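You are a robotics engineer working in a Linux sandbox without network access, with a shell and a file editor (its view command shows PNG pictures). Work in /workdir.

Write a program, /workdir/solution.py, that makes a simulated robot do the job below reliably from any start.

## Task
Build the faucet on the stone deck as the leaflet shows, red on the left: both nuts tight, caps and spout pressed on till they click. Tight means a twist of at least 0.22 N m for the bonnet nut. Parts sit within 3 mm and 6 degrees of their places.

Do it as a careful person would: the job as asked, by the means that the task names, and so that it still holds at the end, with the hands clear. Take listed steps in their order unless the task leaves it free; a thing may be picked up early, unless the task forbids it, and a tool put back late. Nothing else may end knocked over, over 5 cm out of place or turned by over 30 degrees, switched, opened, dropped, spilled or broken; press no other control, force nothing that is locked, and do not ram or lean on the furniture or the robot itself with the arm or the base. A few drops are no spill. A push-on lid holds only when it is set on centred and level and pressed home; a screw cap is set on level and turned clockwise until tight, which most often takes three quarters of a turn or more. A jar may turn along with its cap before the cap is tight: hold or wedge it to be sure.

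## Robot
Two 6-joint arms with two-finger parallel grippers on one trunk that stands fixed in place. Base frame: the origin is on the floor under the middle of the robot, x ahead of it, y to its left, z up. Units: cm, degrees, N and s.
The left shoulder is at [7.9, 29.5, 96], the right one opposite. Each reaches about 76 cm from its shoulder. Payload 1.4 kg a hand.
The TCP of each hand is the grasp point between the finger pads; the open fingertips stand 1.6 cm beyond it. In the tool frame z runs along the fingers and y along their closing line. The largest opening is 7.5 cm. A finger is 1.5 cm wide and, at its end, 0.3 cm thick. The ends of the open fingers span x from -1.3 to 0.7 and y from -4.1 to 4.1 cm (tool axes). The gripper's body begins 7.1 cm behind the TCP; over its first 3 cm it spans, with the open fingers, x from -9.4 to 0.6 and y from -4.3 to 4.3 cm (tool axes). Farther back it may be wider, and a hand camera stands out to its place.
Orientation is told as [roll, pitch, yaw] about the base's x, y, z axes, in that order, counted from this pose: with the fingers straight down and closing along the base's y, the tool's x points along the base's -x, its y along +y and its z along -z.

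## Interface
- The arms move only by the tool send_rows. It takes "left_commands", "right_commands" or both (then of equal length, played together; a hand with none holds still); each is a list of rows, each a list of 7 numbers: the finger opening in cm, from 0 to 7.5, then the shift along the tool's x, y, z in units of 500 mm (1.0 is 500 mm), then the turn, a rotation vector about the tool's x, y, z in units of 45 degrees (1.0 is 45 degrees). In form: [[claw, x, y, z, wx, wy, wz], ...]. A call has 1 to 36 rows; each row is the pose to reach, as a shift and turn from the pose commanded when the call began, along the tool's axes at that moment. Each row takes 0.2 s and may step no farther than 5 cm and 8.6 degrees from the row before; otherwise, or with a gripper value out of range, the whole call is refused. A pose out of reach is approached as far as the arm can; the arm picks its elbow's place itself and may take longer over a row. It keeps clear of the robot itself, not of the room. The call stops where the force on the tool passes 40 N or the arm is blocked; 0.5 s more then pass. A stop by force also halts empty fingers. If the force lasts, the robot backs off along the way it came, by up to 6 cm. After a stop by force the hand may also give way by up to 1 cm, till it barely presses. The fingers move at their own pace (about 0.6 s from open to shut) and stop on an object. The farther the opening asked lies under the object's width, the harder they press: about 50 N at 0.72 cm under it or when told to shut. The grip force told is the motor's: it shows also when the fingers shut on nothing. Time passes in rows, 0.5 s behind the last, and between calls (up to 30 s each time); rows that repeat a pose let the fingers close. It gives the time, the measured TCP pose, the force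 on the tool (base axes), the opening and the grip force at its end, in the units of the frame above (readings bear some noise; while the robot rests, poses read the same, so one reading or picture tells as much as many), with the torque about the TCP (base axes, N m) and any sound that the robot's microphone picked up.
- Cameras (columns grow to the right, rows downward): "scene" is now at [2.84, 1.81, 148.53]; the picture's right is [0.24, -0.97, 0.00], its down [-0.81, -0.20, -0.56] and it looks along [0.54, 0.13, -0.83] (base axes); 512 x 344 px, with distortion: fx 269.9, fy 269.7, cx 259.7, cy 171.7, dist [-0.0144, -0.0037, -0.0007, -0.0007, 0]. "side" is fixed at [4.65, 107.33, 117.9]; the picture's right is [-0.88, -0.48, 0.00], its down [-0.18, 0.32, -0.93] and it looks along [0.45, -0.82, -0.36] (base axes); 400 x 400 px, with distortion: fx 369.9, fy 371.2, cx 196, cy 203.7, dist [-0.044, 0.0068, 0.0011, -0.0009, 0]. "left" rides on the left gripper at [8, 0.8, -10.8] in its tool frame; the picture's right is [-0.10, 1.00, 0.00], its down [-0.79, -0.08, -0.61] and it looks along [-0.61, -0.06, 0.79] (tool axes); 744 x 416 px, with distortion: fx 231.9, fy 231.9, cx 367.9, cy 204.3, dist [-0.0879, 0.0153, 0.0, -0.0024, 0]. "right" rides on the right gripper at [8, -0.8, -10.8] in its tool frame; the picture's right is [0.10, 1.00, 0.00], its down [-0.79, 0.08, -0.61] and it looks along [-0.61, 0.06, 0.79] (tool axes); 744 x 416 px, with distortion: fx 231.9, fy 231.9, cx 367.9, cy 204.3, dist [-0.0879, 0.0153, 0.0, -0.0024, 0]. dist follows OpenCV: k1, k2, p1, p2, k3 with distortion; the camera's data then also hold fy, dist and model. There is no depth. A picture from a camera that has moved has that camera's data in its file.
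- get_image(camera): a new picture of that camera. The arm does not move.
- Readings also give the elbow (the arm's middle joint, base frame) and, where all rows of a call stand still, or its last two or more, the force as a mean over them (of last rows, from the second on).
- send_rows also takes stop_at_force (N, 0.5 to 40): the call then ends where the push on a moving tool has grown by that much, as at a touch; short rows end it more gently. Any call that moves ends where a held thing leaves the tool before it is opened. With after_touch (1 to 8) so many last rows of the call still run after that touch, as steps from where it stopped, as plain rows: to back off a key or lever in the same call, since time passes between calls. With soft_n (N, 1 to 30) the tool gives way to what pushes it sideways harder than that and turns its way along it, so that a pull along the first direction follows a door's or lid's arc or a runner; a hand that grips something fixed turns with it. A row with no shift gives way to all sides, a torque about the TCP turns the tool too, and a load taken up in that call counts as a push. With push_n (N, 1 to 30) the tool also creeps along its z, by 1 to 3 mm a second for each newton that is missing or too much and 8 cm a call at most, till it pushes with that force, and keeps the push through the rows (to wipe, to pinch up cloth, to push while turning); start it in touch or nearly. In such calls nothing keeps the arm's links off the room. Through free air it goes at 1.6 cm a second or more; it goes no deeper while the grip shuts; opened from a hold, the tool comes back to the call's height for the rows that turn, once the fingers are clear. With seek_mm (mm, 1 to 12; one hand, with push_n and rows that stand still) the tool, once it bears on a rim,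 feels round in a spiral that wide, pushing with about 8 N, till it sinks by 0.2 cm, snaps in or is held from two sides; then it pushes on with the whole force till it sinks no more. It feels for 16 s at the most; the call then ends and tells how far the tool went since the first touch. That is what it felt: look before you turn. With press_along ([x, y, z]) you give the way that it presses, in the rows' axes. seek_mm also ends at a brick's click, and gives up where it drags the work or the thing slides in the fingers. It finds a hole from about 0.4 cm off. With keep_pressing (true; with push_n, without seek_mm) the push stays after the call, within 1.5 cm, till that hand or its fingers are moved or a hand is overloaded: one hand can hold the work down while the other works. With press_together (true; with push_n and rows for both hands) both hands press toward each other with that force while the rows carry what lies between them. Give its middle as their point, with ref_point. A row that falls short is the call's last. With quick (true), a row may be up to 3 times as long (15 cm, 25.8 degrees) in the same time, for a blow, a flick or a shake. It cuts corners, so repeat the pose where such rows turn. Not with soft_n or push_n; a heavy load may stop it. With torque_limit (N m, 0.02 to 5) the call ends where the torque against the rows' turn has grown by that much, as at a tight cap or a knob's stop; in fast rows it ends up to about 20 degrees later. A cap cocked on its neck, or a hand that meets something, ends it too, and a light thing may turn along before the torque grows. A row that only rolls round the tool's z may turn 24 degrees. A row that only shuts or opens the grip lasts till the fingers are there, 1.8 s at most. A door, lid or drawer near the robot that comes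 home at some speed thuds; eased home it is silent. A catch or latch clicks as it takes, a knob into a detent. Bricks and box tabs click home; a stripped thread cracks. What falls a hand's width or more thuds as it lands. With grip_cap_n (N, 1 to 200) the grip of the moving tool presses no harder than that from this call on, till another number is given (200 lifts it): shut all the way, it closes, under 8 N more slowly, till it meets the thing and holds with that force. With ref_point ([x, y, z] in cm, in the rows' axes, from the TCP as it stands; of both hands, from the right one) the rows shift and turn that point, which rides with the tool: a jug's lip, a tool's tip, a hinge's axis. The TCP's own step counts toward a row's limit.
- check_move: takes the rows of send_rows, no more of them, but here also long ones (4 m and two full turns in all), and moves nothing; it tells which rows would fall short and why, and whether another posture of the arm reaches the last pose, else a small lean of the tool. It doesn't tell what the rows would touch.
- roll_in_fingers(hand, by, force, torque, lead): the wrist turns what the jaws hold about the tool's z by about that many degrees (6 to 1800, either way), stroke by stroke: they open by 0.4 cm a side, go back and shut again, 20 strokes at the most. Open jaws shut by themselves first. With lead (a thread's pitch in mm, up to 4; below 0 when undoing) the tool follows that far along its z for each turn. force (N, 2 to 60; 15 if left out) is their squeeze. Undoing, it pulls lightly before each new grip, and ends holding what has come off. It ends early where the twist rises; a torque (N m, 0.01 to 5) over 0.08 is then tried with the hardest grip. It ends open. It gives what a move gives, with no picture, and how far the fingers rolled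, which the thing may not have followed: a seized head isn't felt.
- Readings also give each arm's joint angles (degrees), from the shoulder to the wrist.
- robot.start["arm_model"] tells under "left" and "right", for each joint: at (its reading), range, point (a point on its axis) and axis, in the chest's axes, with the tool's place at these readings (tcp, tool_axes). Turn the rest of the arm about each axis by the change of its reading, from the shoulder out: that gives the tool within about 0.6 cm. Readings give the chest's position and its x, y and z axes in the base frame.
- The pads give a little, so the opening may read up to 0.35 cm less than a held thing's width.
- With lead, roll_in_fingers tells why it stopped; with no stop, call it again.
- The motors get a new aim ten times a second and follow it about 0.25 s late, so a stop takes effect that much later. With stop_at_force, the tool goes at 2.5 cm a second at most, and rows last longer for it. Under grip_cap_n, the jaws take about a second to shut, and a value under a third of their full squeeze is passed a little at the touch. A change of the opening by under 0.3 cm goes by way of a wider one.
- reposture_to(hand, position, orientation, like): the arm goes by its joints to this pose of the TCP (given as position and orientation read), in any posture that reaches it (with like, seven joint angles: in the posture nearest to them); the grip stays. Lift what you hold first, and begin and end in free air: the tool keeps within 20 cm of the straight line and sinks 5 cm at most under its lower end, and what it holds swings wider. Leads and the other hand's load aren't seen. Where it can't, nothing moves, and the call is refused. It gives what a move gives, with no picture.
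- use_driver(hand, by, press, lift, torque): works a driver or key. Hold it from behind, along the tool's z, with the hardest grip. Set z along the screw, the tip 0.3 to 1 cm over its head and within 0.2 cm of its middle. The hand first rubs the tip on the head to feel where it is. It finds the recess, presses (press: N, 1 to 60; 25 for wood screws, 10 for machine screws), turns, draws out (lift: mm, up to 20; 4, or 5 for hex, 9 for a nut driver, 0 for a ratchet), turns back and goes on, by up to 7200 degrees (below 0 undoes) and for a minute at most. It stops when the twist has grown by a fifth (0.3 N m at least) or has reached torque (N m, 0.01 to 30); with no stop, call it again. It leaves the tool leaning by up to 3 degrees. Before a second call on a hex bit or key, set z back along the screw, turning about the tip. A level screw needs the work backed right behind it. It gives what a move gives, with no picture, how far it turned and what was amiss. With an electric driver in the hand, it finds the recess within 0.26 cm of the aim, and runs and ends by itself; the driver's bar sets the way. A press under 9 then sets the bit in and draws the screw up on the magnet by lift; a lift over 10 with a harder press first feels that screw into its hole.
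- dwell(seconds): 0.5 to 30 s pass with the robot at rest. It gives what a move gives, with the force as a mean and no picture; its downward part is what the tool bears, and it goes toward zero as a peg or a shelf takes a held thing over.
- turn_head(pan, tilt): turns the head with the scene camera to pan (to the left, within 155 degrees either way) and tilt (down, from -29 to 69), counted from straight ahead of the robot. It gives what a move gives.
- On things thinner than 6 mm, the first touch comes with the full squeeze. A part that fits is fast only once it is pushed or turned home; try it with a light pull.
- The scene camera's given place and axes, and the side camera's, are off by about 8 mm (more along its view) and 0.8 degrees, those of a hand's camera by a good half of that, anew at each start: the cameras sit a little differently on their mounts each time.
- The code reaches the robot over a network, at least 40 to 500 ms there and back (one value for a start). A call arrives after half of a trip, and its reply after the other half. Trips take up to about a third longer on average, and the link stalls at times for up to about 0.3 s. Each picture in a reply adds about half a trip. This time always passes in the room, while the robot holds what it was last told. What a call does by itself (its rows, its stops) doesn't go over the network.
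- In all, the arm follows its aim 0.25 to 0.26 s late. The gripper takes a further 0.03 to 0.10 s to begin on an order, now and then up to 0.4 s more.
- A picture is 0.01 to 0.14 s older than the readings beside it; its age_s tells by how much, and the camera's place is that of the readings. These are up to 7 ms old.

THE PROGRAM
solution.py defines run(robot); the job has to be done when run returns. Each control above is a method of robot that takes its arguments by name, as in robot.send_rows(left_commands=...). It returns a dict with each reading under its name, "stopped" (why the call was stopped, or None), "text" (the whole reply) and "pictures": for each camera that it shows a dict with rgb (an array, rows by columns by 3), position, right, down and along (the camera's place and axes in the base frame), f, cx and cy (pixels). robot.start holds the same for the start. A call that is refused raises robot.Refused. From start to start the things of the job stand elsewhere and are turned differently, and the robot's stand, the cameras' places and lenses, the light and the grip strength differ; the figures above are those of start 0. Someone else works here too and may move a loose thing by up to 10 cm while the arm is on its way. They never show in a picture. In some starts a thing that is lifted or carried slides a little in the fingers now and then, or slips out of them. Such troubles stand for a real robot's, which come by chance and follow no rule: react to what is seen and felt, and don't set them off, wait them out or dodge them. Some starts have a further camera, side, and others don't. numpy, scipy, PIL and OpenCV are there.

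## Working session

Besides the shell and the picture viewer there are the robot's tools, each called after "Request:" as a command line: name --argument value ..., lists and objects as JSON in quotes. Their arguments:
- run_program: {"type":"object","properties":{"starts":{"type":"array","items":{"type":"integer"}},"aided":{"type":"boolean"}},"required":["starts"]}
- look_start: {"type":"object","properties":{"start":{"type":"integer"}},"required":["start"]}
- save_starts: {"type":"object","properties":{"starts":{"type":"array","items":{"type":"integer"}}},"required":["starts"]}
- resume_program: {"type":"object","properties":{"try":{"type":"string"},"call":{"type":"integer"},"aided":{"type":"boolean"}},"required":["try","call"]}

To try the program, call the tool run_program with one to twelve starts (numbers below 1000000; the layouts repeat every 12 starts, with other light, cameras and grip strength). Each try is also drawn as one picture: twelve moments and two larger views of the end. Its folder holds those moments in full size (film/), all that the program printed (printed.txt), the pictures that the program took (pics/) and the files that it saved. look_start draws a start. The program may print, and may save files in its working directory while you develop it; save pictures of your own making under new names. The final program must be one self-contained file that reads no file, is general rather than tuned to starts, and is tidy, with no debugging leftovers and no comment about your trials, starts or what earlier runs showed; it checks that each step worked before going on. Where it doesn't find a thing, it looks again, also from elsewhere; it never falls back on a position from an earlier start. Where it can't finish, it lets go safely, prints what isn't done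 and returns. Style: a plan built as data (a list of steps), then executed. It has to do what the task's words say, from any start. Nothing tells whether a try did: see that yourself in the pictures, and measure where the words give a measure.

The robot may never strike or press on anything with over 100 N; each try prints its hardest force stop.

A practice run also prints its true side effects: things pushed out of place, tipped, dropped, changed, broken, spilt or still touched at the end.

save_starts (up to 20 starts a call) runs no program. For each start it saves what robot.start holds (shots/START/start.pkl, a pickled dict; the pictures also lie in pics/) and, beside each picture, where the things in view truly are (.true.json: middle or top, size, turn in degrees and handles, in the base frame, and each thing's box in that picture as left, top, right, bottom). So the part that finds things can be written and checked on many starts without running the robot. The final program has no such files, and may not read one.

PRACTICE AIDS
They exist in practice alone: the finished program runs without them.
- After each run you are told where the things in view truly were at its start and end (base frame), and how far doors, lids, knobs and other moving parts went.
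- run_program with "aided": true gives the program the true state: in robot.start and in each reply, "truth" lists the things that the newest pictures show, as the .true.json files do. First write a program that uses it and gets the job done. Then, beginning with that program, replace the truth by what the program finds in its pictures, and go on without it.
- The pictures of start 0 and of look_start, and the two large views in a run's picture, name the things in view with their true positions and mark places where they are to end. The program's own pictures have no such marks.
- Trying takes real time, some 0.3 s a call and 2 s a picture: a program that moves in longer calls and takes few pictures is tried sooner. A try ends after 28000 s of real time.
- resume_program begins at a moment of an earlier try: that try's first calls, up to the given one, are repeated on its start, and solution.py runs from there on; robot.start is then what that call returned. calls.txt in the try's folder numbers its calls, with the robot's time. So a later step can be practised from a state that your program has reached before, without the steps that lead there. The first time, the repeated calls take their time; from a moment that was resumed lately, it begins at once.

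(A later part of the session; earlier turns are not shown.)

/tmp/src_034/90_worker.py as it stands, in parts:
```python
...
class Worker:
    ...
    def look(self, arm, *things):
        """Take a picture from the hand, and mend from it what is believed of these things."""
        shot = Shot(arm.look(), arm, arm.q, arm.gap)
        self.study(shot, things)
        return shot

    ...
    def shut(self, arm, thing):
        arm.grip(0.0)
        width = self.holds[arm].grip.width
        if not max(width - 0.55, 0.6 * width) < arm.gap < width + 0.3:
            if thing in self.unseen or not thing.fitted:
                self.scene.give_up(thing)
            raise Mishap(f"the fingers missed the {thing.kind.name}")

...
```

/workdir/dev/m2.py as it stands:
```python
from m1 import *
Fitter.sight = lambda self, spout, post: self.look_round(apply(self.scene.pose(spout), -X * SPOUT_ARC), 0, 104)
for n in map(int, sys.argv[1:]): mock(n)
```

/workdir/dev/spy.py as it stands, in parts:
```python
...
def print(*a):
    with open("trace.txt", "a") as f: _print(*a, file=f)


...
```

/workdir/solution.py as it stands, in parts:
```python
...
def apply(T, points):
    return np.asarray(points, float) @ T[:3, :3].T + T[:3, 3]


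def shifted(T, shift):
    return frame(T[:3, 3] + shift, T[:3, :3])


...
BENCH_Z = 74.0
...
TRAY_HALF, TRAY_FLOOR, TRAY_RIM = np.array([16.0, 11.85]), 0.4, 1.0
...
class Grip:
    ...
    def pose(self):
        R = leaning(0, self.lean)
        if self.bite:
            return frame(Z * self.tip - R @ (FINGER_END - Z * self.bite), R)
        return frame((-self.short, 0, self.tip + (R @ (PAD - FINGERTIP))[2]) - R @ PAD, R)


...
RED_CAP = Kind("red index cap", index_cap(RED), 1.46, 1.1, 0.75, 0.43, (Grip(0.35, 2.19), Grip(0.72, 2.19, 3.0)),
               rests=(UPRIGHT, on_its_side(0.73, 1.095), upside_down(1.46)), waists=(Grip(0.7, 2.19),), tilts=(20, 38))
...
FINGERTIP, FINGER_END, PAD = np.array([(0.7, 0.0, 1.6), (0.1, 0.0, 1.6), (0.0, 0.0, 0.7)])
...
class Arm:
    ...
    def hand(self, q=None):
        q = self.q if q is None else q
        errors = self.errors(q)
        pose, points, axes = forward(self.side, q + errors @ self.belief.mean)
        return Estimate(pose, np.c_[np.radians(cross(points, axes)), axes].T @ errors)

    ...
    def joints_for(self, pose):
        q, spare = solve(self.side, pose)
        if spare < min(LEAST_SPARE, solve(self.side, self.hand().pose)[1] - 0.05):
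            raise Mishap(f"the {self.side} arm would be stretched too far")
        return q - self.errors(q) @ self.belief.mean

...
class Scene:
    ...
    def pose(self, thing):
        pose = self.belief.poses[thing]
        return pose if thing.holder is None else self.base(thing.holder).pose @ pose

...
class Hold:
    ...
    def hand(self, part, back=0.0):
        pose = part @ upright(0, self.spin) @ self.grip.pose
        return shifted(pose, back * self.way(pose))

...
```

Request:
run_program --starts '[3,27,9,75]' --aided true

```text
start 3: the program ran to its end; ended at 123 s after 41 calls; force stops 0; side effects: fa left is still touched; fa index hot is still touched; picture: runs/036_start3/film.png
truly, at the start (base frame, cm): faucet deck middle [55.0, 26.0, 80.2], turned -90.0 degrees; red cartridge middle [66.1, 25.4, 77.9], turned 153.0 degrees; tall handle base middle [40.5, 29.5, 76.3], turned 157.0 degrees; cross handle middle [38.4, 59.4, 75.5], turned 149.0 degrees; blue cartridge middle [59.8, -23.0, 77.9], turned 97.0 degrees; tall handle base middle [37.3, 11.4, 76.3], turned 6.0 degrees; cross handle middle [40.8, -26.4, 75.1], turned 37.0 degrees; spout gasket middle [60.0, 63.5, 75.5], turned -90.0 degrees; low spout base middle [43.6, 72.9, 75.1], turned -53.0 degrees; lift rod middle [45.5, -12.5, 79.1], turned -90.0 degrees; bonnet nut middle [49.1, 55.9, 75.3], turned -131.0 degrees; red index cap middle [35.4, 68.4, 75.1], turned 150.0 degrees; bonnet nut middle [56.9, -4.1, 75.3], turned 95.0 degrees; blue index cap middle [46.7, -8.0, 75.1], turned 152.0 degrees; gooseneck spout middle [57.3, -12.0, 81.4], turned -90.0 degrees; white rod cap middle [35.1, -11.5, 75.5], turned -132.0 degrees
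truly, at the end (base frame, cm): faucet deck middle [55.0, 26.0, 80.2], turned -90.0 degrees; red cartridge middle [66.1, 25.4, 77.9], turned 153.0 degrees; tall handle base middle [40.5, 29.5, 76.3], turned 157.0 degrees; cross handle middle [38.3, 58.6, 77.9], turned 149.0 degrees; blue cartridge middle [59.8, -23.0, 77.9], turned 97.0 degrees; tall handle base middle [37.3, 11.4, 76.3], turned 6.0 degrees; cross handle middle [40.8, -26.4, 75.1], turned 37.0 degrees; spout gasket middle [59.9, 62.4, 76.8], turned -91.0 degrees; low spout base middle [43.6, 72.9, 75.1], turned -53.0 degrees; lift rod middle [45.5, -12.5, 79.1], turned -90.0 degrees; bonnet nut middle [48.9, 55.0, 76.9], turned -131.0 degrees; red index cap middle [35.4, 67.9, 78.3], turned 157.0 degrees; bonnet nut middle [56.9, -4.1, 75.3], turned 95.0 degrees; blue index cap middle [46.7, -8.0, 75.1], turned 152.0 degrees; gooseneck spout middle [57.3, -12.0, 81.4], turned -90.0 degrees; white rod cap middle [35.1, -11.5, 75.5], turned -132.0 degrees
END [] calls 41 t 122.2 cpu 49

start 27: the program ran to its end; ended at 93 s after 37 calls; force stops 0; side effects: fa index hot is still touched; picture: runs/036_start27/film.png
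truly, at the start (base frame, cm): faucet deck middle [55.0, 26.0, 80.2], turned -90.0 degrees; red cartridge middle [66.1, 25.4, 77.9], turned 153.0 degrees; tall handle base middle [40.5, 29.5, 76.3], turned 157.0 degrees; cross handle middle [38.4, 59.4, 75.5], turned 149.0 degrees; blue cartridge middle [59.8, -23.0, 77.9], turned 97.0 degrees; tall handle base middle [37.3, 11.4, 76.3], turned 6.0 degrees; cross handle middle [40.8, -26.4, 75.1], turned 37.0 degrees; spout gasket middle [60.0, 63.5, 75.5], turned -90.0 degrees; low spout base middle [43.6, 72.9, 75.1], turned -53.0 degrees; lift rod middle [45.5, -12.5, 79.1], turned -90.0 degrees; bonnet nut middle [49.1, 55.9, 75.3], turned -131.0 degrees; red index cap middle [35.4, 68.4, 75.1], turned 150.0 degrees; bonnet nut middle [56.9, -4.1, 75.3], turned 95.0 degrees; blue index cap middle [46.7, -8.0, 75.1], turned 152.0 degrees; gooseneck spout middle [57.3, -12.0, 81.4], turned -90.0 degrees; white rod cap middle [35.1, -11.5, 75.5], turned -132.0 degrees
truly, at the end (base frame, cm): faucet deck middle [55.0, 26.0, 80.2], turned -90.0 degrees; red cartridge middle [66.1, 25.4, 77.9], turned 153.0 degrees; tall handle base middle [40.5, 29.5, 76.3], turned 157.0 degrees; cross handle middle [38.3, 59.8, 75.5], turned 146.0 degrees; blue cartridge middle [59.8, -23.0, 77.9], turned 97.0 degrees; tall handle base middle [37.3, 11.4, 76.3], turned 6.0 degrees; cross handle middle [40.8, -26.4, 75.1], turned 37.0 degrees; spout gasket middle [60.1, 62.8, 75.5], turned -94.0 degrees; low spout base middle [43.6, 72.9, 75.1], turned -53.0 degrees; lift rod middle [45.5, -12.5, 79.1], turned -90.0 degrees; bonnet nut middle [48.8, 55.8, 75.3], turned -134.0 degrees; red index cap middle [35.9, 68.9, 78.9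], turned 156.0 degrees; bonnet nut middle [56.9, -4.1, 75.3], turned 95.0 degrees; blue index cap middle [46.7, -8.0, 75.1], turned 152.0 degrees; gooseneck spout middle [57.3, -12.0, 81.4], turned -90.0 degrees; white rod cap middle [35.1, -11.5, 75.5], turned -132.0 degrees
END [] calls 37 t 92.6 cpu 56

start 9: the program ran to its end; ended at 122 s after 46 calls; force stops 0; side effects: fa nut hot is still touched; picture: runs/036_start9/film.png
truly, at the start (base frame, cm): faucet deck middle [66.1, 6.7, 80.2], turned -85.0 degrees; red cartridge middle [51.5, 15.7, 77.9], turned -14.0 degrees; tall handle base middle [48.7, 7.5, 76.3], turned -118.0 degrees; cross handle middle [47.7, 24.5, 75.1], turned -105.0 degrees; blue cartridge middle [45.3, -29.1, 77.9], turned 76.0 degrees; tall handle base middle [53.4, -44.1, 76.3], turned -72.0 degrees; cross handle middle [45.9, -12.7, 75.2], turned 45.0 degrees; spout gasket middle [69.0, 46.4, 75.5], turned -93.0 degrees; low spout base middle [55.0, 32.9, 75.4], turned -1.0 degrees; lift rod middle [58.0, -32.5, 79.1], turned -89.0 degrees; bonnet nut middle [62.6, 31.6, 75.3], turned 179.0 degrees; red index cap middle [53.5, 44.4, 75.1], turned 43.0 degrees; bonnet nut middle [61.2, -22.7, 75.3], turned 168.0 degrees; blue index cap middle [50.9, -28.9, 75.1], turned -89.0 degrees; gooseneck spout middle [69.8, -31.8, 81.4], turned -89.0 degrees; white rod cap middle [45.6, -44.5, 75.1], turned 151.0 degrees
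truly, at the end (base frame, cm): faucet deck middle [66.1, 6.7, 80.2], turned -85.0 degrees; red cartridge middle [51.5, 15.7, 77.9], turned -14.0 degrees; tall handle base middle [48.7, 7.5, 76.3], turned -118.0 degrees; cross handle middle [47.7, 24.5, 75.1], turned -105.0 degrees; blue cartridge middle [45.3, -29.1, 77.9], turned 76.0 degrees; tall handle base middle [53.4, -44.1, 76.3], turned -72.0 degrees; cross handle middle [45.9, -12.7, 75.2], turned 45.0 degrees; spout gasket middle [68.4, 46.6, 75.5], turned -90.0 degrees; low spout base middle [55.2, 32.6, 75.4], turned 3.0 degrees; lift rod middle [58.0, -32.5, 79.1], turned -89.0 degrees; bonnet nut middle [63.2, 31.6, 78.6], turned -176.0 degrees; red index cap middle [53.0, 43.9, 75.1], turned 48.0 degrees; bonnet nut middle [61.2, -22.7, 75.3], turned 168.0 degrees; blue index cap middle [50.9, -28.9, 75.1], turned -89.0 degrees; gooseneck spout middle [69.8, -31.8, 81.4], turned -89.0 degrees; white rod cap middle [45.6, -44.5, 75.1], turned 151.0 degrees
END [] calls 46 t 121.9 cpu 51

start 75: the program ran to its end; ended at 82 s after 31 calls; force stops 0; side effects: fa index hot is still touched; picture: runs/036_start75/film.png
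truly, at the start (base frame, cm): faucet deck middle [55.0, 26.0, 80.2], turned -90.0 degrees; red cartridge middle [66.1, 25.4, 77.9], turned 153.0 degrees; tall handle base middle [40.5, 29.5, 76.3], turned 157.0 degrees; cross handle middle [38.4, 59.4, 75.5], turned 149.0 degrees; blue cartridge middle [59.8, -23.1, 77.9], turned 97.0 degrees; tall handle base middle [37.3, 11.4, 76.3], turned 6.0 degrees; cross handle middle [40.8, -26.4, 75.1], turned 37.0 degrees; spout gasket middle [60.0, 63.5, 75.5], turned -90.0 degrees; low spout base middle [43.7, 72.9, 75.1], turned -53.0 degrees; lift rod middle [45.5, -12.5, 79.1], turned -90.0 degrees; bonnet nut middle [49.1, 55.9, 75.3], turned -131.0 degrees; red index cap middle [35.4, 68.4, 75.1], turned 150.0 degrees; bonnet nut middle [56.9, -4.1, 75.3], turned 95.0 degrees; blue index cap middle [46.7, -8.0, 75.1], turned 152.0 degrees; gooseneck spout middle [57.3, -12.0, 81.4], turned -90.0 degrees; white rod cap middle [35.1, -11.5, 75.5], turned -132.0 degrees
truly, at the end (base frame, cm): faucet deck middle [55.0, 26.0, 80.2], turned -90.0 degrees; red cartridge middle [66.1, 25.4, 77.9], turned 153.0 degrees; tall handle base middle [40.5, 29.5, 76.3], turned 157.0 degrees; cross handle middle [37.0, 59.6, 75.5], turned 137.0 degrees; blue cartridge middle [59.8, -23.1, 77.9], turned 97.0 degrees; tall handle base middle [37.3, 11.4, 76.3], turned 6.0 degrees; cross handle middle [40.8, -26.4, 75.1], turned 37.0 degrees; spout gasket middle [58.9, 60.6, 75.5], turned -98.0 degrees; low spout base middle [43.7, 72.9, 75.1], turned -53.0 degrees; lift rod middle [45.5, -12.5, 79.1], turned -90.0 degrees; bonnet nut middle [46.9, 53.8, 75.3], turned -151.0 degrees; red index cap middle [35.9, 68.9, 78.7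], turned 143.0 degrees; bonnet nut middle [56.9, -4.1, 75.3], turned 95.0 degrees; blue index cap middle [46.7, -8.0, 75.1], turned 152.0 degrees; gooseneck spout middle [57.3, -12.0, 81.4], turned -90.0 degrees; white rod cap middle [35.1, -11.5, 75.5], turned -132.0 degrees
END [] calls 31 t 82.0 cpu 54
```

```bash
cd /workdir; cp /tmp/final_b.py solution.py; for s in 3 27 9 75; do echo "== $s"; awk '/rim_test/{c=1} c' runs/036_start$s/trace.txt | sed 's/np.float64//g' | cut -c1-190; done
```

```text
== 3
STEP 1 rim_test call 17 t 42.4 cpu 46
  approach red index cap at [34.71 68.77 74.38] left lean 22 tip 0.14999999999999997 off -55 spare 8.0
    look[19] d:T.72 t:T.86 ch:T.68 lb:T.41/.40 ric:T.73/.76 err [0.13 0.14 0.04] tilt 0/1
    look[21] ric:T.65/.73 err [ 0.49 -0.15 -0.05] tilt 0/2
    crept in 4, miss [ 0.07  0.02 -0.25]
  CAUGHT? True 2.25 [75.03 75.03] [(-0.01), (61.74)]
    crept in 5, miss [0.08 0.01 0.03]
  CAUGHT? True 2.25 [75.17 75.15] [(0.11), (61.55)]
    crept in 4, miss [ 0.02  0.05 -0.09]
    shut gap 2.27 force 59.1
    look[41] ric:T.59/.61 err [0.28 0.2  0.23] tilt 2/4 deckpos [-19.6  41.9] foot -3.1
  LIFTED 41
CLICKED []
END [] calls 41 t 122.2 cpu 49
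== 27
STEP 1 rim_test call 17 t 36.1 cpu 53
  approach red index cap at [34.46 68.72 74.44] left lean 30 tip 0.47 off 4 spare 13.9
    look[19] t:T.87 ch:T.74 lb:T.37/.38 ric:T.73/.73 err [ 0.12  0.32 -0.01] tilt 0/0
    look[21] ric:T.73/.73 err [ 0.14  0.31 -0.01] tilt 0/1
    crept in 4, miss [-0.02 -0.05 -0.12]
  CAUGHT? True 2.7 [75.38 75.39] [(0.34), (62.98)]
    crept in 7, miss [-0.   -0.03  0.09]
  CAUGHT? False 2.11 [75.87 75.86] [(0.82), (63.35)]
    shut gap 2.11 force 59.1
    look[37] ric:T.67/.70 err [-0.14 -0.04  0.04] tilt 11/1 deckpos [-19.1  42.9] foot -2.7
  LIFTED 37
CLICKED []
END [] calls 37 t 92.6 cpu 56
== 9
STEP 1 rim_test call 17 t 38.6 cpu 49
  approach bonnet nut at [62.61 29.2  74.36] left lean 41 tip 0.39999999999999997 off 5 spare 10.1
    look[19] d:T.74/.72 t:T.93 eh:T.91 lb:T.98 bn:T.99 err [-0.08 -0.06 -0.03] tilt 0/0
    look[21] bn:T.99 err [-0.06 -0.05 -0.04] tilt 0/0
    crept in 4, miss [-0.03  0.02  0.06]
  CAUGHT? True 3.79 [75.45 75.43] [(0.46), (43.84)]
    crept in 6, miss [-0.09  0.03 -0.09]
  CAUGHT? True 3.79 [75.36 75.35] [(0.37), (43.88)]
    crept in 8, miss [-0.04  0.01  0.09]
    shut gap 3.77 force 52.9
    look[46] bn:T.78/.83 err [-0.57  0.12  0.17] tilt 6/1 deckpos [-0.82 25.07] foot -3.1
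  LIFTED 46
CLICKED []
END [] calls 46 t 121.9 cpu 51
== 75
STEP 1 rim_test call 17 t 35.0 cpu 50
  approach red index cap at [34.66 68.71 74.39] left lean 30 tip 0.62 off 2 spare 13.8
    look[19] t:T.90 ch:T.72 lb:T.39/.39 ric:T.72/.72 err [ 0.2   0.42 -0.07] tilt 0/0
    look[21] ric:T.70/.71 err [ 0.23  0.46 -0.1 ] tilt 0/0
    crept in 7, miss [0.01 0.03 0.08]
  CAUGHT? False 2.02 [75.77 75.74] [(0.69), (63.8)]
  CAUGHT? False 2.02 [75.77 75.74] [(0.69), (63.8)]
    shut gap 2.02 force 59.0
    look[31] ric:T.66/.67 err [-0.09  0.11  0.16] tilt 11/2 deckpos [-19.1  42.9] foot -2.9
  LIFTED 31
CLICKED []
END [] calls 31 t 82.0 cpu 54
```

```bash
cd /workdir; cat > /tmp/ed.py <<'EOF'
def sub(path, old, new):
    s = open(path).read()
    assert s.count(old) == 1, (path, s.count(old), old)
    open(path, "w").write(s.replace(old, new))

sub("src/90_worker.py", "FINGER_END + np.outer((-0.5, 0.5), Y * arm.gap))", "FINGERTIP + np.outer((-0.5, 0.5), Y * arm.gap))")
sub("src/90_worker.py", '''        width = grip.width
        arm.grip(0.0)
        for rise in (0.2, 0.4):
''', '''        under_rim = max(BENCH_Z + TRAY_RIM - apply(hand, FINGERTIP)[2], 0)
        arm.grip(0.0)
        for rise in (under_rim + 0.25, under_rim + 0.45):
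''')
sub("src/90_worker.py", "        if not max(width - 0.55, 0.6 * width) < arm.gap < width + 0.3:", "        if not max(grip.width - 0.55, 0.6 * grip.width) < arm.gap < grip.width + 0.3:")
EOF
python3 /tmp/ed.py; grep -n "def caught_rim" -A28 src/90_worker.py; dev/build.sh; awk 'length>130{print FILENAME": "FNR": "length}' solution.py; grep -n -i "truth\|aided\|open(\|pickle\|TODO\|debug" solution.py; rm -rf /tmp/src_037; cp -r src /tmp/src_037; cp solution.py /tmp/final_c.py; cd dev; cat > f20.py <<'EOF'
from lk import *
d = look('036_start3', 21); w = d['worker']; arm = d['arm']; th = next(t for t in w.scene.parts if t.kind is RED_CAP)
arm.q = arm.joints_for(w.holds[arm].hand(w.scene.pose(th))); gaps = [2.25, 2.25, 2.03]
def grip(c):
    arm.gap = c or gaps.pop(0); print('grip', c, arm.gap, apply(arm.hand().pose, FINGERTIP))
def nudge(shift, **k): arm.q = arm.joints_for(shifted(arm.hand().pose, shift))
arm.grip, arm.nudge = grip, nudge
w.shut(arm, th)
EOF
python3 f20.py; timeout 60 python3 m2.py 3 | cut -c1-200
```

```text
221:    def caught_rim(self, arm):
222-        """Whether the shut fingers hold a tray's rim too: one of them is at the rim, and they stand wider than they should."""
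223-        tips = apply(arm.hand().pose, FINGERTIP + np.outer((-0.5, 0.5), Y * arm.gap))
224-        rims = [tray.shape.moved(self.scene.pose(tray)) for tray in self.scene.known(self.scene.trays)]
225-        return arm.gap > self.holds[arm].grip.width + 0.02 and any(rim.distance(tips).min() < 0.6 for rim in rims)
226-
227-    def shut(self, arm, thing):
228-        """Shut the fingers on the thing: higher up, if they catch a tray's rim with it."""
229-        grip, hand = self.holds[arm].grip, arm.hand().pose
230-        under_rim = max(BENCH_Z + TRAY_RIM - apply(hand, FINGERTIP)[2], 0)
231-        arm.grip(0.0)
232-        for rise in (under_rim + 0.25, under_rim + 0.45):
233-            if self.caught_rim(arm):
234-                arm.grip(grip.opening)
235-                arm.find_aim()
236-                self.creep(arm, lambda: (hand - arm.hand().pose)[:3, 3] + Z * rise, Z, (1.2, 0.6, 0.25, 0.0))
237-                arm.grip(0.0)
238-        if not max(grip.width - 0.55, 0.6 * grip.width) < arm.gap < grip.width + 0.3:
239-            if thing in self.unseen or not thing.fitted:
240-                self.scene.give_up(thing)
241-            raise Mishap(f"the fingers missed the {thing.kind.name}")
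242-
243-    def pick_up(self, thing, hold):
244-        scene, arm = self.scene, self.approach(thing, hold)
245-        self.shut(arm, thing)
246-        origin, lift = scene.pose(thing), 4 + thing.kind.sunk * thing.on_stand
247-        if thing.on_stand and thing.kind.has_stand:
248-            scene.empty_stands[thing] = origin
249-        thing.on_stand = False
2472 solution.py
grip 0.0 2.25 [34.42 68.52 74.63]
grip 3.99 3.99 [34.42 68.52 74.63]
grip 0.0 2.25 [34.41 68.51 75.25]
grip 3.99 3.99 [34.41 68.51 75.25]
grip 0.0 2.03 [34.41 68.5  75.45]
3 3 calls 519 pics 129 t 1141 cpu 29 minspare 2.08 spout 10.6 L78/28.2/5; watch r 32@38/21 29@80/7
```

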